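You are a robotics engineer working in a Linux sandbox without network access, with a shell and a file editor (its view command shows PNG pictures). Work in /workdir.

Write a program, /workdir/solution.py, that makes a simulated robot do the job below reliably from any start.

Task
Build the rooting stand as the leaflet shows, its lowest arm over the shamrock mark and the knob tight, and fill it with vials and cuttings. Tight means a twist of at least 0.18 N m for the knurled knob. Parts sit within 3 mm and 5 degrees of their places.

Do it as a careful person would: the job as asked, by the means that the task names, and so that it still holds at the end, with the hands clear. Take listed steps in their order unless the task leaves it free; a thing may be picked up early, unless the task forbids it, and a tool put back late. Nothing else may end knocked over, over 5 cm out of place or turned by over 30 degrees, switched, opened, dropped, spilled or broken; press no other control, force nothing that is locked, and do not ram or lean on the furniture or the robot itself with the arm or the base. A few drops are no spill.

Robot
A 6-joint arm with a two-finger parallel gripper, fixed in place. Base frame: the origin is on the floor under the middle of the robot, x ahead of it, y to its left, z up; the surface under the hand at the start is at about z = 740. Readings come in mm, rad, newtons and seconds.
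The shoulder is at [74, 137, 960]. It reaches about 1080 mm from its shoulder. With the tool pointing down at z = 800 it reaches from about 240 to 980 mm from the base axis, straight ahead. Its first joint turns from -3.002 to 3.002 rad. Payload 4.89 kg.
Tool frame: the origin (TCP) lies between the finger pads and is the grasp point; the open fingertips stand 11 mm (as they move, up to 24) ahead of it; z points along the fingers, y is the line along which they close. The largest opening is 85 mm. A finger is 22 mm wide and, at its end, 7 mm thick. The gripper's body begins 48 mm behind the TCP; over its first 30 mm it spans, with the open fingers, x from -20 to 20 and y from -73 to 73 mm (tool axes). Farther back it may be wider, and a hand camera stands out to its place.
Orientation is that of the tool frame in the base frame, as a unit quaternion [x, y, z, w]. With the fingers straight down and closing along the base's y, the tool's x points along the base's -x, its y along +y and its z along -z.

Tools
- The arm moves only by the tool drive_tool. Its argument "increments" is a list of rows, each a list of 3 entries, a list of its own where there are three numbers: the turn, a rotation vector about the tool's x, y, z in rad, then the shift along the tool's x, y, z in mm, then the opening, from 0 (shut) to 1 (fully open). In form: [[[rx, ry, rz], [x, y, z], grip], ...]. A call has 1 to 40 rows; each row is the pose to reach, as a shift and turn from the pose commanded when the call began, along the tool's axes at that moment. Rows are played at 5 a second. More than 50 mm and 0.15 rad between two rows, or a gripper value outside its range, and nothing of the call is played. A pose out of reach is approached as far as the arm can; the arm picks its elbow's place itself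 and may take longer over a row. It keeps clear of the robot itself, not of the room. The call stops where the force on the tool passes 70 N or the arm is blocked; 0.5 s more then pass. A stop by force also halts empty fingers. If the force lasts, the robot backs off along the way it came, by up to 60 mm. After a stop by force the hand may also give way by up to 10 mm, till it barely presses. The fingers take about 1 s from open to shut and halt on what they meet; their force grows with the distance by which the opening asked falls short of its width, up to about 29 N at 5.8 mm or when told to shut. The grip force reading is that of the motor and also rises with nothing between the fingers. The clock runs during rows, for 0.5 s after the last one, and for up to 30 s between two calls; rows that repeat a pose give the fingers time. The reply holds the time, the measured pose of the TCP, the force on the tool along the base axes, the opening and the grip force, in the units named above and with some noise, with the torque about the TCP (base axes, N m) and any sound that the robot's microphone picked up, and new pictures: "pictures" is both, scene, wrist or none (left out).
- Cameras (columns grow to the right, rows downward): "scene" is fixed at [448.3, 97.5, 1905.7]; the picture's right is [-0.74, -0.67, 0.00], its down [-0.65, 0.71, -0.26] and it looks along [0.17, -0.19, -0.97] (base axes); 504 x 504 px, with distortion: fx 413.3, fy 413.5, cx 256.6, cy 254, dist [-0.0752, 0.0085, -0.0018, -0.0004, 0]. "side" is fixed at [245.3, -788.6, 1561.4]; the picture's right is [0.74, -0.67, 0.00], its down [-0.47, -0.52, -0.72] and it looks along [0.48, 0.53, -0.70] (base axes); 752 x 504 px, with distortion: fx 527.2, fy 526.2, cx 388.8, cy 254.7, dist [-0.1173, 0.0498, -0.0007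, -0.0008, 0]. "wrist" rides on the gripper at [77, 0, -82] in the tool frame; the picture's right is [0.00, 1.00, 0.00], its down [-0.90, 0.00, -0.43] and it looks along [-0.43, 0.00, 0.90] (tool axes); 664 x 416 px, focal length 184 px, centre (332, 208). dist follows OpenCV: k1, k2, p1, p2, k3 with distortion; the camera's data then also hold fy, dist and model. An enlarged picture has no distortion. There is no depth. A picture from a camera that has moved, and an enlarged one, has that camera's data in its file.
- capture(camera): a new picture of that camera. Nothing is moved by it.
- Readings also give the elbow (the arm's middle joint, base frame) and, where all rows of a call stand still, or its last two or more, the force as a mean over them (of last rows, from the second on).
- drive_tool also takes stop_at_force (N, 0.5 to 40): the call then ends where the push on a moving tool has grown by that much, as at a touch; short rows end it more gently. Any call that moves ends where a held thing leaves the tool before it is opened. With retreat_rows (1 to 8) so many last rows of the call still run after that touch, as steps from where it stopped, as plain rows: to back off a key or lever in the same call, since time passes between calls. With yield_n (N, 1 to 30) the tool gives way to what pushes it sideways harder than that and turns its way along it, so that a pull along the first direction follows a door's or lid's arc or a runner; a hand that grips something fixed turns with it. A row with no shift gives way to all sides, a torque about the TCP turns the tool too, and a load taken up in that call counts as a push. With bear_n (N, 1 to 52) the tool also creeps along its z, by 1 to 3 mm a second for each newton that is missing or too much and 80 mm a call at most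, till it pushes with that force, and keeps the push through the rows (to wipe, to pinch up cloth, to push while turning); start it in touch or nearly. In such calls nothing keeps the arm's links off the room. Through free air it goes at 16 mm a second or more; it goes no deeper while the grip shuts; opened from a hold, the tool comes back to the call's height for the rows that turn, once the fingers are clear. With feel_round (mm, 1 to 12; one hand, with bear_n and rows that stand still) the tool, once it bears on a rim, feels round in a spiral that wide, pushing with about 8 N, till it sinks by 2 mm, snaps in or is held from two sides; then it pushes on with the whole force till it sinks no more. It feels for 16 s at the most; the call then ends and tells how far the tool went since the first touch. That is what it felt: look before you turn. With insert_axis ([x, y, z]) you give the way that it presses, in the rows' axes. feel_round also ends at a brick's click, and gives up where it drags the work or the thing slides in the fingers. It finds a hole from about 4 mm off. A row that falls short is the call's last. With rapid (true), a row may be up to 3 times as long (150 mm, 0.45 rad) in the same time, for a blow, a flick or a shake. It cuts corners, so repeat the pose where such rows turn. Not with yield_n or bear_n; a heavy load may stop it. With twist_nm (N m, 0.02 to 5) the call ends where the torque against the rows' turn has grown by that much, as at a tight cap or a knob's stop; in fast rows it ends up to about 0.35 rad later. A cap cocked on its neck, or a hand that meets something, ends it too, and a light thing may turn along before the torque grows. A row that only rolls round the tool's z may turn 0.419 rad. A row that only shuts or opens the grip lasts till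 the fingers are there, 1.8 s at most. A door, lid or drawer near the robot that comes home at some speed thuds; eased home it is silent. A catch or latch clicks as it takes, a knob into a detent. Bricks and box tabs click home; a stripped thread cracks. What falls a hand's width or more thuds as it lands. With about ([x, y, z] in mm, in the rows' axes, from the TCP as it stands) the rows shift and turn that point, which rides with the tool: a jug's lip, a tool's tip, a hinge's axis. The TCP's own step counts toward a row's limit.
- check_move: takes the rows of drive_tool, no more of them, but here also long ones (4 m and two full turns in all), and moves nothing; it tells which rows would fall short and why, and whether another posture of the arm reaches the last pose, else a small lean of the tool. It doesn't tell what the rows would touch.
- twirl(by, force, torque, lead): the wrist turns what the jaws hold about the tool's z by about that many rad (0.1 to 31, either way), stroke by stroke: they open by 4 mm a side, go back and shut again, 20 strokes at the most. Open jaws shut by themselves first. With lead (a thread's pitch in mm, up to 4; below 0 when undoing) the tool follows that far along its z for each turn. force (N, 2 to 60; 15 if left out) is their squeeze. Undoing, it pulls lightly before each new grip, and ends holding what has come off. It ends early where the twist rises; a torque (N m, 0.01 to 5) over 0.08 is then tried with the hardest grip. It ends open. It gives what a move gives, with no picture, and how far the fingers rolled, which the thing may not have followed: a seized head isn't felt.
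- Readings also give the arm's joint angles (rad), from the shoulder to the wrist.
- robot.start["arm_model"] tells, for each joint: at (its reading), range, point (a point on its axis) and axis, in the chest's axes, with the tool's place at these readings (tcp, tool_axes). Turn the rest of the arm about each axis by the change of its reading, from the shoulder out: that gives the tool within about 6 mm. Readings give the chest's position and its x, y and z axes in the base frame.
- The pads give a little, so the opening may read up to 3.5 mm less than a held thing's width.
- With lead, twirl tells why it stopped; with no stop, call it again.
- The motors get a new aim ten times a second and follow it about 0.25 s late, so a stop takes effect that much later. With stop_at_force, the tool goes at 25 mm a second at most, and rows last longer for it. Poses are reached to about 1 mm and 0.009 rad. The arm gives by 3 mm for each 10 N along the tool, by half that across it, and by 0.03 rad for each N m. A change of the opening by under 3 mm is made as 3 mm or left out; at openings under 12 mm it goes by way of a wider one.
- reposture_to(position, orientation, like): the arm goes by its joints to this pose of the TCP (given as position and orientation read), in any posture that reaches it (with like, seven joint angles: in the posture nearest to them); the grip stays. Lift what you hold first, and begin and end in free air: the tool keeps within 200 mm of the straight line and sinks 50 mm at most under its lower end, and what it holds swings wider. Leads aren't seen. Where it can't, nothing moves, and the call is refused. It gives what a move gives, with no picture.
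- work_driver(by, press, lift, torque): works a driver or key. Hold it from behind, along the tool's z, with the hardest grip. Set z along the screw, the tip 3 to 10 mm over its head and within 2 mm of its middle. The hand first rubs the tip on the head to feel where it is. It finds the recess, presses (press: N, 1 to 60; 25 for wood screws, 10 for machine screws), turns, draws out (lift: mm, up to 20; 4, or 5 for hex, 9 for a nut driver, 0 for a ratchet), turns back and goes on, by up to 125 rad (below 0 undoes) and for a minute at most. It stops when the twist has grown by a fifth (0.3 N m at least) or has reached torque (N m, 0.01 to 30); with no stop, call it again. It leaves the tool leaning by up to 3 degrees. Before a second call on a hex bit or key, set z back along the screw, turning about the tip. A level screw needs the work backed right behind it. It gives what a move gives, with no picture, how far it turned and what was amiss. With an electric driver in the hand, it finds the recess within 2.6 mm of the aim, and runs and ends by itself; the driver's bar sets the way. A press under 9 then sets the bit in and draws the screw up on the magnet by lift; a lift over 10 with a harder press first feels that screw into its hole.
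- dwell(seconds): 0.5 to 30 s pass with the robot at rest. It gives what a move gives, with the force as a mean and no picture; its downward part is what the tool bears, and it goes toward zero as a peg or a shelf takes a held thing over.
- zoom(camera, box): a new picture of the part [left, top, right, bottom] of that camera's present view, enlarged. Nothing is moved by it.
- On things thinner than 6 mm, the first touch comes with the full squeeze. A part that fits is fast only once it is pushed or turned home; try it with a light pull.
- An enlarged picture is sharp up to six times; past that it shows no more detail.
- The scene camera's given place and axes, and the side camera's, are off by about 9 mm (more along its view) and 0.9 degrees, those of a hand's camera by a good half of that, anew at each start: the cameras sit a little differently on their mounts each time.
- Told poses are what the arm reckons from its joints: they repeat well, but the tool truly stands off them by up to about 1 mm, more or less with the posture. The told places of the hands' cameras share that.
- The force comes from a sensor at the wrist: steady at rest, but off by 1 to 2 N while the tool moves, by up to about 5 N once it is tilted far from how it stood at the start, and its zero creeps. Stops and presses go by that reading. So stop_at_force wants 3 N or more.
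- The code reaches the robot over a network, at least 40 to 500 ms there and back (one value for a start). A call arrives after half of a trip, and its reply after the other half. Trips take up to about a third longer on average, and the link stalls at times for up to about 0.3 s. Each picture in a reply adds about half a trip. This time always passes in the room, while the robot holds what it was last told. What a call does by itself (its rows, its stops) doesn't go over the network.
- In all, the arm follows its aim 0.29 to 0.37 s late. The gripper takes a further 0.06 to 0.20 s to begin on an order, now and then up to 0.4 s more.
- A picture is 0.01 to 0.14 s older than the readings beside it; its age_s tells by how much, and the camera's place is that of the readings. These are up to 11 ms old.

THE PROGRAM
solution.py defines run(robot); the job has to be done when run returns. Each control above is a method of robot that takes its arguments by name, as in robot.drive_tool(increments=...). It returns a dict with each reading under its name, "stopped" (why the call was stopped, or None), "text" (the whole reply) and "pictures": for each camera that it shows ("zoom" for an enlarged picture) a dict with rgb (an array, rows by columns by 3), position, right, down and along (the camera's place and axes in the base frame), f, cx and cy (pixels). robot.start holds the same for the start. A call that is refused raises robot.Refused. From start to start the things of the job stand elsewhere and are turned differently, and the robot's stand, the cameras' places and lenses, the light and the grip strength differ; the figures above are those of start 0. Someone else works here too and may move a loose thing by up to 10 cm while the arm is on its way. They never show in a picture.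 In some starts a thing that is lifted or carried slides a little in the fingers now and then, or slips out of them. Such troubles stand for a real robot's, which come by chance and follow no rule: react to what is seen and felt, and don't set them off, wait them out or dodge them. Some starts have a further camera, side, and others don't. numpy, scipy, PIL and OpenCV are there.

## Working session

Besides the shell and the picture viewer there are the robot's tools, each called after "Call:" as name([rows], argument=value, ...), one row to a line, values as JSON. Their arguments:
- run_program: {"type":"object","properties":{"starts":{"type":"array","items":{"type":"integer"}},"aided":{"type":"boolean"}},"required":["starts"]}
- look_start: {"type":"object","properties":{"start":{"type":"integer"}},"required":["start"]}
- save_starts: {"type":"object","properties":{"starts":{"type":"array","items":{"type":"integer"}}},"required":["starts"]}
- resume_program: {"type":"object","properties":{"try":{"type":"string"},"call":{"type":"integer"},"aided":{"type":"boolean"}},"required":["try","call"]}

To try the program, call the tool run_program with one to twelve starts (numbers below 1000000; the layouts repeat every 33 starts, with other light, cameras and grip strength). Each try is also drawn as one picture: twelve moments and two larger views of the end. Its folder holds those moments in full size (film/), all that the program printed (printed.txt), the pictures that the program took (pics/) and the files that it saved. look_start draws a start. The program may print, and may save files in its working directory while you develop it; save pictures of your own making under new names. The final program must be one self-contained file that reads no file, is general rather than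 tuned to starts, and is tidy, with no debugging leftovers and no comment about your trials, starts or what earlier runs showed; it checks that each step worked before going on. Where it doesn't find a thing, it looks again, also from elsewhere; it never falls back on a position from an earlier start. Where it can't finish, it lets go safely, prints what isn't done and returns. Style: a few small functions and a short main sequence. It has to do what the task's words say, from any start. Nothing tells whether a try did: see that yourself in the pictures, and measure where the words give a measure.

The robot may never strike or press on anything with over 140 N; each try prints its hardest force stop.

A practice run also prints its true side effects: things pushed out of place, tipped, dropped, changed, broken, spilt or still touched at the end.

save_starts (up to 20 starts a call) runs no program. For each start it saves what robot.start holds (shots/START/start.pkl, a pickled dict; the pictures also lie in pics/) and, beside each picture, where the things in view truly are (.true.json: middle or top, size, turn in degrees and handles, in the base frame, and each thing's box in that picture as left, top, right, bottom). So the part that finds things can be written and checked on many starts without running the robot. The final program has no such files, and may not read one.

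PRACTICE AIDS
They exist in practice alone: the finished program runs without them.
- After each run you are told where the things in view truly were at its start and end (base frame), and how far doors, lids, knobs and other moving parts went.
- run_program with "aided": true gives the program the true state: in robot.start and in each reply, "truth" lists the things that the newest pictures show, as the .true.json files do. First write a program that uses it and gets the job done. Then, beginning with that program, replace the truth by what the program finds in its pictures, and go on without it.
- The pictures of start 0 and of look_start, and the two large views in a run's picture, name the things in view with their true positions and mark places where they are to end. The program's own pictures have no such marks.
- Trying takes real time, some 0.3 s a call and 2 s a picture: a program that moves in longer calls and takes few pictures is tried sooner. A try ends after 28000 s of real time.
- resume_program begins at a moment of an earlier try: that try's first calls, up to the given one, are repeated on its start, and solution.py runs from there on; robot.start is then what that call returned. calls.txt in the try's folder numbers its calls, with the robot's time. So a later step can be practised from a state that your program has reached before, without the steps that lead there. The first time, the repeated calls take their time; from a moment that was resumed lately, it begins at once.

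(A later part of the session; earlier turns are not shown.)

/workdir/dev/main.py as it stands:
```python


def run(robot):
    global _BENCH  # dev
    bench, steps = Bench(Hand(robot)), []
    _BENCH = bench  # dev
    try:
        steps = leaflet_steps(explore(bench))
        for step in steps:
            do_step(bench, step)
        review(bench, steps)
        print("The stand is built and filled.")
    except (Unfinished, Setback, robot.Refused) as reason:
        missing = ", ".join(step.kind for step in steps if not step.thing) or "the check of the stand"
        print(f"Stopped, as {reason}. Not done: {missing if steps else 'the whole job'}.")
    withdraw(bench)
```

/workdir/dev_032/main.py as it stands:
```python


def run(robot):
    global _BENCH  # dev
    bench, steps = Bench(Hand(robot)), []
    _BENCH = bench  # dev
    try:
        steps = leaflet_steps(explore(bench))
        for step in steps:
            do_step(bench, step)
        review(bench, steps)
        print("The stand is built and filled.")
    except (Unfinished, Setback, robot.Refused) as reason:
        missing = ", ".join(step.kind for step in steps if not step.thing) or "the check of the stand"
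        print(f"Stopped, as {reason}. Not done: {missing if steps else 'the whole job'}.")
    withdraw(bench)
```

```bash
cd /workdir && ls && ls dev && wc -l dev/p*.py dev/main.py && cat mk.sh
```

```text
__pycache__
dev
dev_032
mk.sh
pics
runs
shots
solution.py
start0
an.py
an2.py
dbg.py
dims.py
exp_cycles.py
kin0.py
lib0.py
main.py
main_exp.py
main_knob.py
main_probe.py
main_probe2.py
main_resume.py
main_survey.py
mont.py
p0_dev.py
p1_geom.py
p2_shapes.py
p3_see.py
p4_find.py
p5_hand.py
p6_bench.py
p7_plan.py
p8_act.py
p9_job.py
resume.json
resume_head.py
rp.py
show.py
solution_027.py
sub.py
t1.py
t10.py
t11.py
t12.py
t13.py
t14.py
t15.py
t16.py
t17.py
t18.py
t19.py
t2.py
t20.py
t3.py
t4.py
t5.py
t6.py
t7.py
t8.py
t9.py
t_cal.py
t_col.py
t_cork.py
t_dims.py
t_find.py
t_kin.py
t_leaf.py
t_map.py
t_sham.py
t_show.py
t_tab.py
   18 dev/p0_dev.py
  109 dev/p1_geom.py
  126 dev/p2_shapes.py
  230 dev/p3_see.py
  177 dev/p4_find.py
  264 dev/p5_hand.py
  187 dev/p6_bench.py
  135 dev/p7_plan.py
  255 dev/p8_act.py
   51 dev/p9_job.py
   16 dev/main.py
 1568 total
#!/bin/sh
cd /workdir && cat dev/p[0-9]_*.py dev/$1 > solution.py && python3 -m py_compile solution.py && wc -l solution.py
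```

```bash
cd /workdir && cat dev/p8_act.py dev/p9_job.py dev/main.py
```

```text
# ---------------------------------------------------------------- handling things

TIGHT = 0.18    # N m
PITCH = 2.0


def second_look(bench, thing, tool):
    """A pose above and behind a tool pose that shows a thing well and from another angle, or None."""
    def sight(pose):
        ray = thing.middle - (pose @ bench.hand.camera.mount)[:3, 3]
        return ray / norm(ray)

    options = []
    for (rise, back), x, y in itertools.product(((80, 0), (50, 40), (0, 80), (0, 40)), (-70, 0), (-100, -50, 0, 50, 100)):
        pose = raised(tool @ shift(x, y, -back), rise)
        options.append((pose, -200 * min(norm(sight(pose) - sight(tool)), 0.45) - rise / 3))
    points = np.vstack([solid.corners for solid in thing.shape.solids if solid.crisp])
    return bench.vantage(options, apply(thing.pose, points[::3]), 20, set(bench.things) - {thing})


def home_in(bench, thing, grip, hold):
    """Brings the open hand in front of a loose thing, measuring its pose on the way."""
    hand, before, views = bench.hand, thing.middle, []
    hover = second_look(bench, thing, backed(thing.pose @ grip))
    near = [other for other in bench.loose if other.kind not in CUTTINGS and norm(other.middle - before) < 120]
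    for stop, radius, reaches in ((hover, 120, (6, 3, 1)), (None, thing.shape.radius + 10, (4, 2, 1))):
        bench.travel(backed(thing.pose @ grip) if stop is None else stop)
        views.append(hand.shoot(thing.middle, radius))
        fit(thing, views, slack_of(thing.kind), bench.things, reaches)
        trace("homing", thing.support, support(thing, views[-1], bench.things), thing.middle - before, [other.kind for other in near if not bench.is_there(other, views[-1:])])  # dev
        if (support(thing, views[-1], bench.things) < 0.3 or norm(thing.middle - before) > 8
                or not all(bench.is_there(other, views[-1:]) for other in near)):
            bench.rescan(before)
            raise Setback("things are not where they were")
        if np.isinf(pick_costs(bench, bench.room(without=thing), hold, thing.pose @ grip[None], -0.7)):
            raise Setback("the grip is not free after all")


def take(bench, thing, grip, hold, firmer):
    """Grips a loose thing and lifts it."""
    hand = bench.hand
    bench.failed.append(thing.pose @ grip)
    hand.opening = hold.opening
    home_in(bench, thing, grip, hold)
    tool = thing.pose @ grip
    hand.move(backed(tool, 30))
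    hand.feel(tool, 4, 5)
    if norm(hand.pose[:3, 3] - tool[:3, 3]) < 3:
        hand.set_fingers(hold.shut - firmer)
    if not -5.5 < hand.width - hold.width < (30 if hold.askew else 3):
        hand.set_fingers(hold.opening)
        hand.move(backed(hand.pose), step=10)
        bench.rescan(thing.middle)
        raise Setback("the grip missed")
    bench.loose.remove(thing)
    hand.load = Thing(thing.kind, inv(hand.pose) @ thing.pose)
    if hold.askew:
        hand.load.pose @= shift(*grip[:2, 3]) @ turn("z", bearing(grip[:2, 1]) % 180 - 90) @ shift(-grip[0, 3])
    hand.feel(raised(hand.pose, BACK), 5, 12)
    hand.measure_load()
    bench.failed.pop()


def fetch(bench, step, firmer):
    """Takes up a thing for a step, or else one that lies in its way."""
    wanted = [thing for thing in bench.loose if thing.kind == step.kind]
    direct = ((wanted, hold, None if hold.askew else step) for hold in holds_for(step.kind))
    aside = (([other], HOLDS[other.kind], None) for other in bench.neighbours(wanted))
    for things, hold, purpose in itertools.chain(direct, aside):
        _, thing, frame, grip = choose_pick(bench, things, hold, purpose)
        if thing is not None:
            thing.pose, step.tries = frame, 2 if purpose else 0
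            return take(bench, thing, grip, hold, firmer)
    bench.survey()
    raise Setback("none is to be seen or reached")


def let_go(hand):
    if hand.load:
        hand.unload()
    hand.set_fingers(hand.opening)
    hand.move(backed(hand.pose), step=10)


def put_down(bench):
    """Lays the held thing on a free spot within easy reach."""
    hand, room, kind = bench.hand, bench.room(), bench.hand.load.kind
    clear = room.tree.query(bench.spots)[0]
    spots = bench.spots[np.argsort(abs(norm(bench.spots - hand.arm.shoulder, axis=1) - 600) - 2 * np.minimum(clear, 130))]
    frames, costs = [], []
    for (k, tilt), drop in itertools.product(enumerate(RESTS.get(kind, (83,))), (0, 4, 8)):
        spins = HOLDS[kind].spins if tilt % 180 else np.eye(4)[None]
        frames.append(pairs(pairs(shift(*spots[:40:8].T), turn("z", np.arange(0, 360, 30))),
                            raised(resting(kind, tilt), drop) @ spins))
        costs += [3 * k + drop] * len(frames[-1])
    frames = np.vstack(frames)
    costs = costs + pick_costs(bench, room, HOLDS[kind], frames @ inv(hand.load.pose))
    trace("put down", kind, frames[costs.argmin()][:3, 3], costs.min())  # dev
    if np.isinf(costs.min()):
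        raise Setback("there is no way to put it down")
    tool = frames[costs.argmin()] @ inv(hand.load.pose)
    bench.travel(raised(tool, BACK))
    hand.feel(raised(tool, -12), 3, 4)
    let_go(hand)


def seating(bench, step):
    """The best tool pose that puts the held thing on its seat, or None."""
    tools = step.target @ HOLDS[step.kind].spins @ inv(bench.hand.load.pose)
    turning = 3 - (tools[:, :3, :3] * bench.hand.pose[:3, :3]).sum((1, 2))
    costs = place_costs(bench, bench.room(), step, tools, -1.9) + 0.1 * turning
    return tools[costs.argmin()] if np.isfinite(costs.min()) else None


def line_up(bench, step, tool):
    """Carries the held thing over its seat and measures both."""
    hand, foot, host = bench.hand, bench.stand[0], step.host.thing
    rise = max(part.cloud[:, 2].max() for part in bench.stand) + 20 - Thing(step.kind, step.target).cloud[:, 2].min()
    if rise > step.way + 35 and bench.first_free([raised(tool, rise)]) is not None:
        bench.travel(raised(tool, rise))
        bench.check_stand([hand.shoot(foot.middle, 130)])
    entry, sides = apply(step.target, circle(12, step.way + SHAPES[step.kind].low[2])), []
    for side in (-45, 45):
        options = [(raised(tool, step.way + up) @ shift(0, side, -back), abs(up - 20) + back)
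                   for up in (-10, 20, 45, 70, 110) for back in (20, 60, 100)]
        sides.append(bench.vantage(options, entry, 15))
    sides = [pose for pose in sides if pose is not None] or [raised(tool, step.way + 30)]
    views = bench.visit(sides, entry.mean(0) - 30 * UP, 75, True)
    bench.check_stand(views)
    bench.refit_stand(views)
    if host is not foot:
        before = host.pose  # dev
        fit(host, views, (1.5, 1.5, 0.5, 0.5, 0.5, 1.5), bench.screens, (3, 2, 1))
        trace("host", host.support, unscrew(inv(before) @ host.pose)[:3], np.degrees(unscrew(inv(before) @ host.pose)[3:]))  # dev
    hand.measure_load(views)


def slide_home(hand, tool, way):
    """Lowers the held thing to the pose that seats it, giving way to what it rubs on; tells whether it got there."""
    idle, aside, delicate = hand.force, np.zeros(3), hand.load.kind in CUTTINGS
    for force in (3.5, 3.5) if delicate else (5, 5, 7, 9, 11):
        height = hand.pose[2, 3] - tool[2, 3]
        stops = [(way + 4, 5), (max(min(height, way - 26), 6), 2), (6, 5), (1.7 if delicate else -2.5, 1.2)]
        path = [hand.pose]
        for end, pace in stops:
            if end < height:
                path += line(path[-1], shift(*aside) @ raised(tool, end), pace)
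        hand.play(path[1:], stop_at_force=force)
        trace("slid", hand.pose[:3, 3] - tool[:3, 3], hand.force - idle)  # dev
        if hand.pose[2, 3] - tool[2, 3] < (4 if delicate else 2):
            return True
        aside = (hand.pose[:3, 3] - tool[:3, 3] + 0.15 * (hand.force - idle)) * (1, 1, 0)
        hand.play([shift(*aside) @ raised(tool, hand.pose[2, 3] - tool[2, 3] + 1)] * 2)
    return hand.pose[2, 3] - tool[2, 3] < 4


def tighten(hand):
    """Turns the seated knob on, with a push that keeps the foot from turning along; returns the twist reached."""
    hand.move(hand.pose @ turn("z", -70))
    twists = [hand.twist]
    hand.set_fingers(HOLDS["knob"].shut)
    while len(twists) < 17 and twists[-1] - twists[0] < TIGHT + 0.08:
        hand.drive(np.outer((0.025, 0.05, 0.075, 0.075), np.eye(6)[5]), bear_n=8)
        twists.append(hand.twist)
    trace("tighten", twists, hand.force, hand.squeeze, hand.pose[:3, 3])  # dev
    print("twist", round(max(twists) - twists[0], 2), len(twists))  # dev
    hand.set_fingers(HOLDS["knob"].opening)
    return max(twists) - twists[0]


def screw_home(hand, tool, way):
    """Sets the knob on the stud and turns it until it is tight; tells whether it got on."""
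    hand.feel(raised(tool, way + 4), 4, 4)
    hand.feel(raised(tool, way - 8), 1, 4)
    if hand.pose[2, 3] - tool[2, 3] > way + 4:
        return False
    hand.unload()
    for _ in range(8):
        reply = hand.note(hand.robot.twirl(by=31, force=20, torque=0.08, lead=PITCH))
        trace("twirl", reply["text"].split("chest axes")[-1][50:].replace("\n", " | "), hand.pose[:3, 3] - tool[:3, 3])  # dev
        if reply["stopped"] and tighten(hand) > TIGHT + 0.04:
            return True
        if hand.pose[2, 3] < tool[2, 3] - 1:
            hand.move(raised(hand.pose, tool[2, 3] + 3 - hand.pose[2, 3]))
    let_go(hand)
    raise Unfinished("the knob does not get tight")


def deliver(bench, step):
    """Puts the held thing on its seat, or else down on the table for another grip."""
    hand, tool = bench.hand, seating(bench, step) if step.tries else None
    if tool is not None:
        line_up(bench, step, tool)
        tool = seating(bench, step)
    if tool is None:
        return put_down(bench)
    step.tries -= 1
    bench.travel(raised(tool, step.way + 22))
    if not (screw_home if step.kind == "knob" else slide_home)(hand, tool, step.way):
        bench.failed.append(tool)
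        hand.feel(raised(hand.pose, step.way + 25 - (hand.pose[2, 3] - tool[2, 3])), 5, 15)
        if not step.tries:
            bench.find_stand()
        raise Setback("it did not go home")
    let_go(hand)


def is_seated(bench, step, views):
    """Whether the views show the step's thing at its seat."""
    thing = fit(Thing(step.kind, step.target), views, (1.5, 1.5, 2, 3, 3, 3), bench.things, (4, 2, 1))
    off = unscrew(inv(step.target) @ thing.pose)
    trace("seated", step.kind, len(views), thing.support, off[:3], np.degrees(off[3:]))  # dev
    return thing.support > 0.35 and norm(off[:3]) < 4


def account_for(bench, step):
    """Finds the thing that has left the fingers: on its seat, or else on the table."""
    hand, seated = bench.hand, Thing(step.kind, step.target)
    aim = seated.middle, seated.shape.radius + 20
    if norm((hand.lost.middle - seated.middle)[:2]) < 25:
        if is_seated(bench, step, [hand.shoot(*aim)]):
            step.thing = seated
        else:
            bench.stand.append(seated)
            try:
                views = bench.round_views(seated.middle, 240, 70, 4)
            finally:
                bench.stand.remove(seated)
            step.thing = seated if is_seated(bench, step, views) else None
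    if step.thing:
        bench.stand.append(seated)
    else:
        bench.rescan(hand.lost.middle)
    hand.lost = None


def do_step(bench, step):
    hand, trouble = bench.hand, "no grip suits its seat"
    for attempt in range(12):
        trace("STEP", len(bench.stand) - 1, step.kind, attempt)  # dev
        try:
            if not hand.load and not hand.lost:
                fetch(bench, step, 0.15 * min(attempt, 2))
            if hand.load:
                deliver(bench, step)
            account_for(bench, step)
        except Setback as setback:
            trouble = setback
            trace("SETBACK", trouble)  # dev
            print(len(bench.stand) - 1, step.kind, trouble)  # dev
        if step.thing:
            return
    raise Unfinished(f"{step.kind}: {trouble}")


# ---------------------------------------------------------------- the job

# From the foot up: each part, the height of its seat over the table, and its turn from the shamrock.
STACK = (("collar", 26, 0), ("sleeve", 38, 0), ("arm", 78, 0), ("spacer", 90, 0), ("arm", 106, 90),
         ("spacer", 118, 0), ("arm", 134, 180), ("spacer", 146, 0), ("arm", 162, 270), ("washer", 174, 0),
         ("knob", 183, 0))


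def leaflet_steps(foot):
    """The stack from the foot up, then a vial in each arm, then a cutting in each vial."""
    base = Step("foot", None, None, 0)
    base.thing = foot
    stack = [Step(kind, base, shift(z=height) @ turn("z", yaw), foot.shape.high[2] - height) for kind, height, yaw in STACK]
    vials = [Step("vial", arm, shift(75, 0, -48), 60) for arm in stack if arm.kind == "arm"]
    return stack + vials + [Step(kind, vial, shift(z=72), 33) for kind, vial in zip(CUTTINGS * 2, vials)]


def explore(bench):
    """Maps the table and returns the foot."""
    for _ in range(4):
        try:
            bench.get_bearings()
            return bench.stand[0]
        except Setback as setback:
            trouble = setback
            trace("SETBACK", trouble)  # dev
    raise Unfinished(trouble)


def review(bench, steps):
    """Looks the filled stand over, and does again whatever is no longer in place."""
    views = bench.round_views(bench.stand[0].middle + 40 * UP, 330, 160)
    bench.refit_stand(views)
    for step in steps[len(STACK):]:
        if not is_seated(bench, step, views):
            bench.stand.remove(step.thing)
            bench.hand.lost, step.thing = step.thing, None
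            do_step(bench, step)


def withdraw(bench):
    """Lays down what is held and takes the hand clear of the table."""
    with contextlib.suppress(Setback):
        if bench.hand.load:
            put_down(bench)
    with contextlib.suppress(Setback):
        if bench.hand.load:
            let_go(bench.hand)
        bench.travel(bench.polar(bench.facing, 480, 420) @ pointing(180, 0))


def run(robot):
    global _BENCH  # dev
    bench, steps = Bench(Hand(robot)), []
    _BENCH = bench  # dev
    try:
        steps = leaflet_steps(explore(bench))
        for step in steps:
            do_step(bench, step)
        review(bench, steps)
        print("The stand is built and filled.")
    except (Unfinished, Setback, robot.Refused) as reason:
        missing = ", ".join(step.kind for step in steps if not step.thing) or "the check of the stand"
        print(f"Stopped, as {reason}. Not done: {missing if steps else 'the whole job'}.")
    withdraw(bench)
```

```bash
cd /workdir && cat dev/p0_dev.py dev/p1_geom.py dev/p2_shapes.py dev/p3_see.py
```

```text
import pickle, time
_LOG = open('trace.txt', 'w'); _KEPT = []; _T0 = time.time()
def _fmt(x):
    import numpy as np
    if isinstance(x, np.ndarray): return str(np.round(x, 2).tolist())
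    if isinstance(x, (float, np.floating)): return '%.2f' % x
    if isinstance(x, (list, tuple)): return '[' + ' '.join(map(_fmt, x)) + ']'
    return str(x)
def trace(*a):
    _LOG.write('%4d ' % (time.time() - _T0) + ' '.join(map(_fmt, a)) + '\n'); _LOG.flush()
def keep(picture, hand):
    import cv2
    d = dict(picture); d['rgb'] = cv2.imencode('.png', picture['rgb'])[1]
    b = globals().get('_BENCH'); n = len(_KEPT); _KEPT.append(0)
    st = None if b is None else dict(level=b.level, stand=[(t.kind, t.pose) for t in b.stand], loose=[(t.kind, t.pose) for t in b.loose], boards=[(t.kind, t.pose) for t in b.boards or ()])
    with open('views.pkl', 'ab') as f:
        pickle.dump(dict(n=n, pic=d, tool=hand.pose, width=hand.width, mount=hand.camera.mount, grey=hand.camera.grey, load=hand.load and (hand.load.kind, hand.load.pose), state=st), f)
    trace('view', n)
import contextlib
import itertools

import cv2
import numpy as np
from scipy import ndimage
from scipy.spatial import ConvexHull, cKDTree
from scipy.spatial.transform import Rotation

# Lengths are in mm, poses are 4 x 4 matrices in the base frame.
UP = np.array([0.0, 0.0, 1.0])


# ---------------------------------------------------------------- geometry

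def turn(axis, degrees):
    """Rotation about the x, y or z axis as a pose; degrees may be an array."""
    angle = np.radians(degrees)
    i, j = {"x": (1, 2), "y": (2, 0), "z": (0, 1)}[axis]
    pose = np.zeros(np.shape(angle) + (4, 4)) + np.eye(4)
    pose[..., i, i] = pose[..., j, j] = np.cos(angle)
    pose[..., j, i], pose[..., i, j] = np.sin(angle), -np.sin(angle)
    return pose


def shift(x=0.0, y=0.0, z=0.0):
    offset = np.stack(np.broadcast_arrays(x, y, z), -1)
    pose = np.zeros(offset.shape[:-1] + (4, 4)) + np.eye(4)
    pose[..., :3, 3] = offset
    return pose


def screw(vector):
    """Pose from a shift and a rotation vector."""
    pose = shift(*vector[:3])
    pose[:3, :3] = Rotation.from_rotvec(vector[3:]).as_matrix()
    return pose


def unscrew(pose):
    return np.r_[pose[:3, 3], Rotation.from_matrix(pose[:3, :3]).as_rotvec()]


def apply(pose, points):
    return points @ np.swapaxes(pose[..., :3, :3], -1, -2) + pose[..., None, :3, 3]


def pointing(heading, tilt):
    """Tool pointing down, then tilted towards its heading; a positive tilt has the camera on top."""
    return turn("z", heading) @ turn("x", 180) @ turn("y", tilt)


def grid(*axes):
    return [a.ravel() for a in np.meshgrid(*axes, indexing="ij")]


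def bearing(vector):
    return np.degrees(np.arctan2(vector[1], vector[0]))


inv, norm = np.linalg.inv, np.linalg.norm


# ---------------------------------------------------------------- the arm

class Kinematics:
    """Closed-form model of the arm in its elbow-up, wrist-down posture."""
    UPPER, FORE, SIDE, WRIST, TOOL = 425.0, 392.0, 134.0, 100.0, 242.0
    MOUNT = turn("x", -90) @ turn("z", 180)
    LEAST_LIFT = ((20, 30, 45, 80, 110, 125), (-45, -20, -13, -9, 0, 12))

    def __init__(self, start):
        model = start["arm_model"]
        self.shoulder = np.add(start["chest position"], model["point"][0])
        self.low, self.high = np.degrees(np.delete(model["range"], 2, 0)).T + [[4], [-4]]
        self.low[[0, 2, 3, 4]], self.high[[0, 2, 4]] = (-104, 14, -38, 14), (120, 150, 143)

    def joints(self, tool):
        """Joint angles in degrees for tool poses; NaN where out of reach or too near the robot's body."""
        wrist = tool[..., :3, 3] - self.TOOL * tool[..., :3, 2] - self.shoulder
        with np.errstate(invalid="ignore"):
            radial = np.sqrt(wrist[..., 0] ** 2 + wrist[..., 1] ** 2 - self.SIDE ** 2)
            pan = np.degrees(np.arctan2(wrist[..., 1], wrist[..., 0]) - np.arctan2(self.SIDE, radial))
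            local = turn("z", -pan) @ tool
            pitch = np.arctan2(-local[..., 0, 2], -local[..., 2, 2])
            swing = np.degrees(np.arccos(local[..., 1, 2]))
            out, up = radial - self.WRIST * np.cos(pitch), wrist[..., 2] + self.WRIST * np.sin(pitch)
            elbow = np.arccos((out ** 2 + up ** 2 - self.UPPER ** 2 - self.FORE ** 2) / (2 * self.UPPER * self.FORE))
            lift = np.arctan2(out, up) - np.arctan2(self.FORE * np.sin(elbow), self.UPPER + self.FORE * np.cos(elbow))
            lift, elbow, pitch = np.degrees([lift, elbow, pitch])
            rest = turn("x", swing) @ turn("y", -pitch) @ local @ self.MOUNT.T
            roll = np.degrees(np.arctan2(rest[..., 0, 2], rest[..., 0, 0]))
            q = np.stack([pan, lift, elbow, lift + elbow - pitch, swing, roll], -1)
            valid = ((q > self.low) & (q < self.high)).all(-1) & (lift > np.interp(pan, *self.LEAST_LIFT))
        valid &= norm(tool[..., :2, 3] - self.shoulder[:2], axis=-1) > 235
        return np.where(valid[..., None], q, np.nan)

    def strain(self, q):
        """A cost that grows as joints near their ends."""
        return (np.clip(1 - np.minimum(q - self.low, self.high - q) / 20, 0, 1) ** 2).sum(-1)

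    def frames(self, q):
        """Poses of the forearm's end, the wrist link and the tool."""
        fore = (shift(*self.shoulder) @ turn("z", q[..., 0]) @ turn("y", q[..., 1]) @ shift(z=self.UPPER)
                @ turn("y", q[..., 2]) @ shift(z=self.FORE))
        link = fore @ shift(y=self.SIDE) @ turn("y", -q[..., 3])
        tool = (link @ shift(x=self.WRIST) @ turn("x", -q[..., 4]) @ turn("y", q[..., 5])
                @ shift(y=self.TOOL) @ self.MOUNT)
        return fore, link, tool


# ---------------------------------------------------------------- the things

def circle(radius, z, x=0.0, first=0, last=360):
    angle = np.radians(np.arange(first, last + 1e-6, 10))
    return np.c_[x + radius * np.cos(angle), radius * np.sin(angle), np.full(len(angle), z)]


def oblong(half_x, half_y, z):
    return np.array([[1, 1, 0], [-1, 1, 0], [-1, -1, 0], [1, -1, 0], [1, 1, 0]]) * [half_x, half_y, 0] + [0.0, 0.0, z]


def lathe(*profile):
    return [circle(radius, z) for radius, z in profile]


def along(loop, spacing):
    """Evenly spaced points on a closed loop, and the loop's direction at each."""
    sides = np.diff(loop, axis=0)
    ends = np.cumsum(norm(sides, axis=1))
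    count = int(np.clip(ends[-1] / spacing, 8, 120))
    way = (np.arange(count) + 0.5) * ends[-1] / count
    k = np.searchsorted(ends, way)
    heading = sides[k] / norm(sides[k], axis=1, keepdims=True)
    return loop[k + 1] - heading * (ends[k] - way)[:, None], heading


class Solid:
    """A convex piece of a thing, in one colour; a crisp one has a true outline."""

    def __init__(self, colour, loops, crisp=True):
        self.colour, self.crisp, self.corners = colour, crisp, np.vstack(loops)
        self.faces = np.unique(ConvexHull(self.corners).equations.round(4), axis=0)
        self.low, self.high = self.corners.min(0), self.corners.max(0)

    def depth(self, points):
        """How far inside the points lie; negative outside."""
        return -(points @ self.faces[:, :3].T + self.faces[:, 3]).max(-1)

    def crossing(self, eye, points, margin):
        """Where the rays from eye enter the solid, 1 being at the points; infinite for a miss."""
        rate = (points - eye) @ self.faces[:, :3].T
        with np.errstate(divide="ignore", invalid="ignore"):
            reach = (margin - self.faces[:, :3] @ eye - self.faces[:, 3]) / rate
        enter, leave = np.where(rate < 0, reach, 0).max(1), np.where(rate >= 0, reach, np.inf).min(1)
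        return np.where(enter < leave, enter, np.inf)

    def filling(self, spacing):
        """Points spread through the solid and over its surface."""
        steps = np.maximum(np.ceil((self.high - self.low) / spacing).astype(int), 1) + 1
        points = np.stack(grid(*map(np.linspace, self.low, self.high, steps)), -1)
        points = points[self.depth(points) > -0.7 * spacing]
        for _ in range(3):
            beyond = points @ self.faces[:, :3].T + self.faces[:, 3]
            points = points - np.maximum(beyond.max(1), 0)[:, None] * self.faces[beyond.argmax(1), :3]
        return points


class Shape:
    """Solids and holes in a thing's own frame: z up, the origin under its middle."""

    def __init__(self, solids, holes=(), spacing=3.0):
        self.solids, self.holes, self.colour = solids, holes, solids[0].colour
        self.cloud = np.vstack([solid.filling(spacing) for solid in solids])
        self.low, self.high = self.cloud.min(0), self.cloud.max(0)
        self.middle, self.radius = (self.low + self.high) / 2, norm(self.high - self.low) / 2


def ring(colour, bore, *profile):
    return Shape([Solid(colour, lathe(*profile))], [lathe((bore, 1), (bore, profile[-1][1] - 1))])


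def cutting(colour):
    return Shape([Solid("oak", lathe((13, 0), (13, 13.5))), Solid("oak", lathe((7, -11), (9.2, 0))),
                  Solid("stem", lathe((2, -33), (2, -11))),
                  Solid(colour, lathe((3, 14), (20, 40), (22, 58), (10, 68)), crisp=False)])


def arm_outline(z):
    return np.vstack([circle(17.7, z, 75, -90, 90), oblong(17.5, 17.9, z)[1:3]])


def shamrock_leaf(direction):
    lobes = [circle(3.8, z, 11.7) + [0, y, 0] for y in (-3.7, 3.7) for z in (26, 26.1)] + [[[2, 0, 26]]]
    return Solid("green", [apply(shift(49) @ turn("z", direction), np.vstack(lobes))])


SHAPES = {
    "foot": Shape([Solid("marble", lathe((75, 0), (75, 23), (72, 26))),
                   Solid("post", [oblong(6, 6, 26), oblong(6, 6, 175.5), oblong(4, 4, 181.5)]),
                   Solid("post", lathe((4, 181.5), (4, 194.5), (3, 195.5))),
                   *map(shamrock_leaf, (68, 180, -68))], spacing=4.0),
    "collar": ring("brass", 9.7, (22, 0), (22, 6.5), (19, 9.5), (15, 11.3), (10, 12)),
    "washer": ring("brass", 9.6, (14.7, 0), (15.7, 1), (15.7, 8), (14.7, 9)),
    "sleeve": ring("green", 9, (13, 0), (14, 1), (14, 39), (13, 40)),
    "spacer": ring("green", 9, (13, 0), (14, 1), (14, 15), (13, 16)),
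    "knob": Shape([Solid("green", lathe((15.3, 0), (15.3, 17), (11, 21), (4, 22)))]),
    "arm": Shape([Solid("oak", [arm_outline(0), arm_outline(12)])],
                 [[oblong(6.5, 6.5, 0.5), oblong(6.5, 6.5, 11.5)], [circle(12.7, 0.5, 75), circle(12.7, 11.5, 75)]]),
    "vial": Shape([Solid("blue", lathe((15, 60), (15, 72))), Solid("blue", lathe((10.3, 0), (13, 60)))]),
    "spider": cutting("leaf"),
    "purple": cutting("purple"),
    "tall rack": Shape([Solid("wood", [oblong(130, 28, 0), oblong(130, 28, 42)])], spacing=5.0),
    "low rack": Shape([Solid("wood", [oblong(117.5, 28, 0), oblong(117.5, 28, 32)])], spacing=5.0),
    "leaflet": Shape([Solid("paper", [apply(turn("y", -30) @ shift(z=148.5) @ turn("y", 90), oblong(148.5, 210, z))
                                      for z in (0, -3)])], spacing=8.0),
}
CUTTINGS = ("spider", "purple")


class Thing:
    def __init__(self, kind, pose):
        self.kind, self.shape, self.pose, self.support = kind, SHAPES[kind], pose, 0.0

    @property
    def middle(self):
        return apply(self.pose, self.shape.middle)[0]

    @property
    def cloud(self):
        return apply(self.pose, self.shape.cloud)

    def depth(self, points):
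        """How far inside the thing's main solid the points lie."""
        return self.shape.solids[0].depth(apply(inv(self.pose), points))


# ---------------------------------------------------------------- seeing

# Hue, its tolerance and the least saturation, all measured against the table's grey.
COLOURS = {"brass": (-78, 13, 0.30), "post": (-62, 34, 0.13), "wood": (-55, 17, 0.16), "oak": (-57, 15, 0.16),
           "green": (-150, 28, 0.13), "blue": (137, 35, 0.13), "leaf": (-110, 25, 0.20), "stem": (-102, 30, 0.14),
           "purple": (48, 42, 0.12)}
# The least lightness of what has no colour.
WHITES = {"table": -0.8, "paper": 0.05, "marble": 0.2}


def ramp(value, middle, width):
    return np.clip((value - middle) / width + 0.5, 0, 1)


def tint(rgb):
    level = np.log(rgb + np.float32(4))
    return np.stack([level[..., 0] - level[..., 1], level[..., 2] - level[..., 1], level[..., 1]], -1)


class Camera:
    """The hand camera's place on the tool, and how it sees the table's grey."""

    def __init__(self):
        self.mount = shift(76.7, 0, -81.6) @ turn("y", -25.5) @ turn("z", 90)
        self.grey = np.array([0.0, 0.0, 4.8])


class View:
    """A picture with the tool's pose and the fingers' opening at that moment."""

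    def __init__(self, picture, camera, tool, width):
        self.rgb = cv2.GaussianBlur(picture["rgb"], (0, 0), 0.9)
        self.focal, self.centre = picture["f"], np.array([picture["cx"], picture["cy"]])
        self.camera, self.tool, self.gripper = camera, tool, gripper_solids(width)

    @property
    def pose(self):
        return self.tool @ self.camera.mount

    def project(self, points):
        """Pixels and depths of points."""
        local = (points - self.pose[:3, 3]) @ self.pose[:3, :3]
        depth = np.maximum(local[..., 2], 1)
        return self.focal * local[..., :2] / depth[..., None] + self.centre + PIXEL_ORIGIN, depth

    def shows(self, points):
        """Which points lie in the picture and clear of the gripper."""
        pixels, depth = self.project(points)
        shown = (depth > 20) & ((pixels > 4) & (pixels < np.subtract(self.rgb.shape[1::-1], 5))).all(-1)
        for solid in self.gripper:
            corners = self.project(apply(self.tool, solid.corners))[0]
            sides = ConvexHull(corners).equations
            shown[shown] = (pixels[shown] @ sides[:, :2].T + sides[:, 2]).max(-1) > 0
        return shown

    def sample(self, points):
        pixels = self.project(points)[0].astype(np.float32)
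        return cv2.remap(self.rgb, pixels, None, cv2.INTER_LINEAR, borderMode=cv2.BORDER_REPLICATE).astype(np.float32)

    def likeness(self, rgb, colour):
        """From 0 to 1: how well pixels match a named colour."""
        red, blue, light = np.moveaxis(tint(rgb) - self.camera.grey, -1, 0)
        saturation = np.hypot(red, blue)
        if colour in WHITES:
            return ramp(-saturation, -0.17, 0.1) * ramp(light, WHITES[colour], 0.3)
        hue, tolerance, least = COLOURS[colour]
        off = (np.degrees(np.arctan2(blue, red)) - hue + 180) % 360 - 180
        like = ramp(saturation, least, 0.8 * least) * ramp(-abs(off), -tolerance, 0.6 * tolerance)
        return like * (0.5 + 0.5 * ramp(light / 0.2 - off / 6, -0.5, 1.2)) if colour == "oak" else like


PIXEL_ORIGIN = -0.5


def fingertip(width):
    """How far the fingertips stand ahead of the TCP."""
    return np.sqrt(57.15 ** 2 - (width / 2 - 5.1) ** 2) - 32.6


def gripper_solids(width):
    """The two fingers and the palm."""
    tip = fingertip(width)
    return [Solid("", [oblong(13, 5, tip + 2) + [0, side * (width / 2 + 4.2), 0],
                       oblong(15, 10, tip - 45) + [0, side * (width / 2 + 9.2), 0],
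                       oblong(22, 25, -60) + [0, side * (width / 4 + 36), 0]])
            for side in (-1, 1)] + [Solid("", [oblong(22, 45, -46), oblong(30, 45, -80)])]


def contours(shape, eye):
    """Loops that bound a shape seen from eye: each piece's points, outward normals and solid."""
    towards = shape.middle - eye
    across = np.linalg.svd(towards[None])[2][1:]
    pieces = []
    for solid in shape.solids:
        if solid.crisp:
            rays = solid.corners - eye
            flat = rays @ across.T / np.maximum(rays @ towards, 1)[:, None] * 1e5
            hull = cv2.convexHull(flat.astype(np.float32), returnPoints=False)[:, 0]
            pieces.append((solid.corners[np.r_[hull, hull[0]]], solid, None))
    for near, far in shape.holes:
        pieces += [(near, shape.solids[0], far), (far, shape.solids[0], near)]
    for loop, solid, other in pieces:
        points, heading = along(loop, 2.0)
        normals = np.cross(heading, points - eye)
        normals /= np.maximum(norm(normals, axis=1, keepdims=True), 1e-6)
        outward = np.sign(((points - loop.mean(0)) * normals).sum(1, keepdims=True))
        normals *= outward if other is None else -outward
        keep = abs((heading * (points - eye)).sum(1)) < 0.97 * norm(points - eye, axis=1)
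        if solid.colour == "marble":
            keep &= points[:, 2] > 22
        if other is not None:
            through = eye + (points - eye) * (other[0, 2] - eye[2]) / (points[:, 2:] - eye[2])
            keep &= np.array([cv2.pointPolygonTest(other[:, :2].astype(np.float32), p, True) > -0.05
                              for p in through[:, :2]])
        for piece in shape.solids:
            if piece is not solid:
                alike = piece.colour == solid.colour
                keep &= piece.crossing(eye, points, 0.5 if alike else -0.1) > (1e6 if alike else 1)
        yield points[keep], normals[keep], solid


def unhidden(view, points, others):
    """Which points no other thing hides."""
    eye, clear = view.pose[:3, 3], view.shows(points)
    for other in others:
        rays, towards = points[clear] - eye, other.middle - eye
        near = clear.copy()
        near[clear] = (rays @ towards) ** 2 > (towards @ towards - other.shape.radius ** 2) * (rays ** 2).sum(1)
        if near.any():
            local = apply(inv(other.pose), np.vstack([eye, points[near]]))
            clear[near] = np.min([solid.crossing(local[0], local[1:], 0.7) for solid in other.shape.solids], 0) > 1
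    return clear


def find_edges(view, points, normals, colour, reach):
    """How far out along the normals the colour ends, how sure that is, and a pixel's size."""
    pixel = view.project(points)[1] / view.focal
    step = np.maximum(reach / 9, 0.8 * pixel)
    offsets = np.arange(-13, 14) * step[:, None]
    rgb = view.sample(points[:, None] + offsets[..., None] * normals[:, None])
    like = view.likeness(rgb, colour)
    slope = norm(rgb[:, 4:-2] - rgb[:, 2:-4], axis=-1)
    inside, outside = np.maximum(like[:, :-6], like[:, 1:-5]), np.minimum(like[:, 6:], like[:, 5:-1])
    gate = inside * (1 - (0.85 if colour in ("wood", *WHITES) else 1) * outside)
    window = np.exp(-0.5 * (offsets[:, 3:-3] / np.maximum(reach, 2.5 * pixel)[:, None]) ** 2)
    rows, best = np.arange(len(points)), (np.sqrt(slope) * gate * window)[:, 1:-1].argmax(1) + 1
    before, at, after = (slope[rows, best + k] for k in (-1, 0, 1))
    fraction = np.clip(0.5 * (after - before) / np.maximum(2 * at - before - after, 1e-3), -0.7, 0.7)
    return (best - 10 + fraction) * step, ramp(gate[rows, best], 0.25, 0.5) * ramp(at, 5, 6), pixel


def measure(thing, view, others, reach):
    """The thing's expected outline in a view against the picture: points, normals, offsets, sureness, pixel size."""
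    found = [np.zeros((0, 9))]
    if view.project(thing.middle)[1] > 20:
        for points, normals, solid in contours(thing.shape, apply(inv(thing.pose), view.pose[:3, 3])[0]):
            points, normals = apply(thing.pose, points), normals @ thing.pose[:3, :3].T
            seen = unhidden(view, points, others)
            if seen.any():
                edges = find_edges(view, points[seen], normals[seen], solid.colour, reach)
                found.append(np.column_stack([points[seen], normals[seen], *edges]))
    found = np.vstack(found)
    return found[:, :3], found[:, 3:6], *found[:, 6:].T


def leverage(frame, points, normals):
    """How far small shifts and turns about a frame's axes move points along their normals."""
    normals = normals @ frame[:3, :3]
    return np.c_[normals, np.cross(apply(inv(frame), points), normals)]


def solve(rows, offsets, sure, pixel, reach, slack, moved):
    """Robust least squares for the step that explains the offsets, held back by slack."""
    noise, step = 4 * np.hypot(0.5 * pixel, 0.1), np.zeros(len(slack))
    for scale in (0.7, 0.35, 0.2):
        misfit = (offsets - rows @ step) / np.maximum(scale * reach, 0.35 * noise)
        weighted = rows.T * sure / (1 + misfit ** 2) ** 2 / noise ** 2
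        step = np.linalg.solve(weighted @ rows + np.diag(slack ** -2), weighted @ offsets - moved / slack ** 2)
    return step


def agreement(offsets, sure, pixel):
    return (sure * np.exp(-0.5 * (offsets / np.hypot(pixel, 0.5)) ** 2)).sum() / max(len(sure), 25)


def support(thing, view, others):
    """From 0 to 1: how well one view shows a thing where it is thought to be."""
    return agreement(*measure(thing, view, [other for other in others if other is not thing], 1.5)[2:])


def fit(thing, views, slack, others=(), reaches=(8, 4, 2, 1), riders=(), held=False):
    """Moves a thing, and what rides on it, until the outlines match the views; the match is its support.

    slack tells how freely it may shift (mm) and turn (degrees) about its middle, along the base's axes.
    For a held thing these are the tool's axes, and its pose is the one in the last view.
    """
    slack, moved, group = np.r_[slack[:3], np.radians(slack[3:])], np.zeros(6), (thing, *riders)
    for reach in (*reaches, reaches[-1]):
        frame, found = shift(*thing.middle), []
        if held:
            frame[:3, :3] = views[-1].tool[:3, :3]
        for view, part in itertools.product(views, group):
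            carry = view.tool @ inv(views[-1].tool) if held else np.eye(4)
            screens = [other for other in dict.fromkeys((*others, *group)) if other is not part]
            points, normals, *edges = measure(Thing(part.kind, carry @ part.pose), view, screens, reach)
            found.append(np.column_stack([leverage(carry @ frame, points, normals), *edges]))
        found = np.vstack(found)
        step = solve(found[:, :6], *found[:, 6:].T, reach, slack, moved)
        moved += step
        for part in group:
            part.pose = frame @ screw(step) @ inv(frame) @ part.pose
    thing.support = agreement(*found[:, 6:].T)
    return thing


def calibrate(camera, foot, views):
    """Finds the camera's true place on the tool together with the foot's pose."""
    slack, moved = np.r_[[8] * 3, [0.02] * 3, 30, 30, 3, 1e-4, 1e-4, 0.5], np.zeros(12)
    for reach in (16, 12, 8, 5, 3, 2, 1, 1):
        found = []
        for view in views:
            points, normals, *edges = measure(foot, view, (), reach)
            found.append(np.column_stack([-leverage(view.pose, points, normals),
                                          leverage(foot.pose, points, normals), *edges]))
        found = np.vstack(found)
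        step = solve(found[:, :12], *found[:, 12:].T, reach, slack, moved)
        camera.mount, foot.pose, moved = camera.mount @ screw(step[:6]), foot.pose @ screw(step[6:]), moved + step
    foot.support = agreement(*found[:, 12:].T)
```

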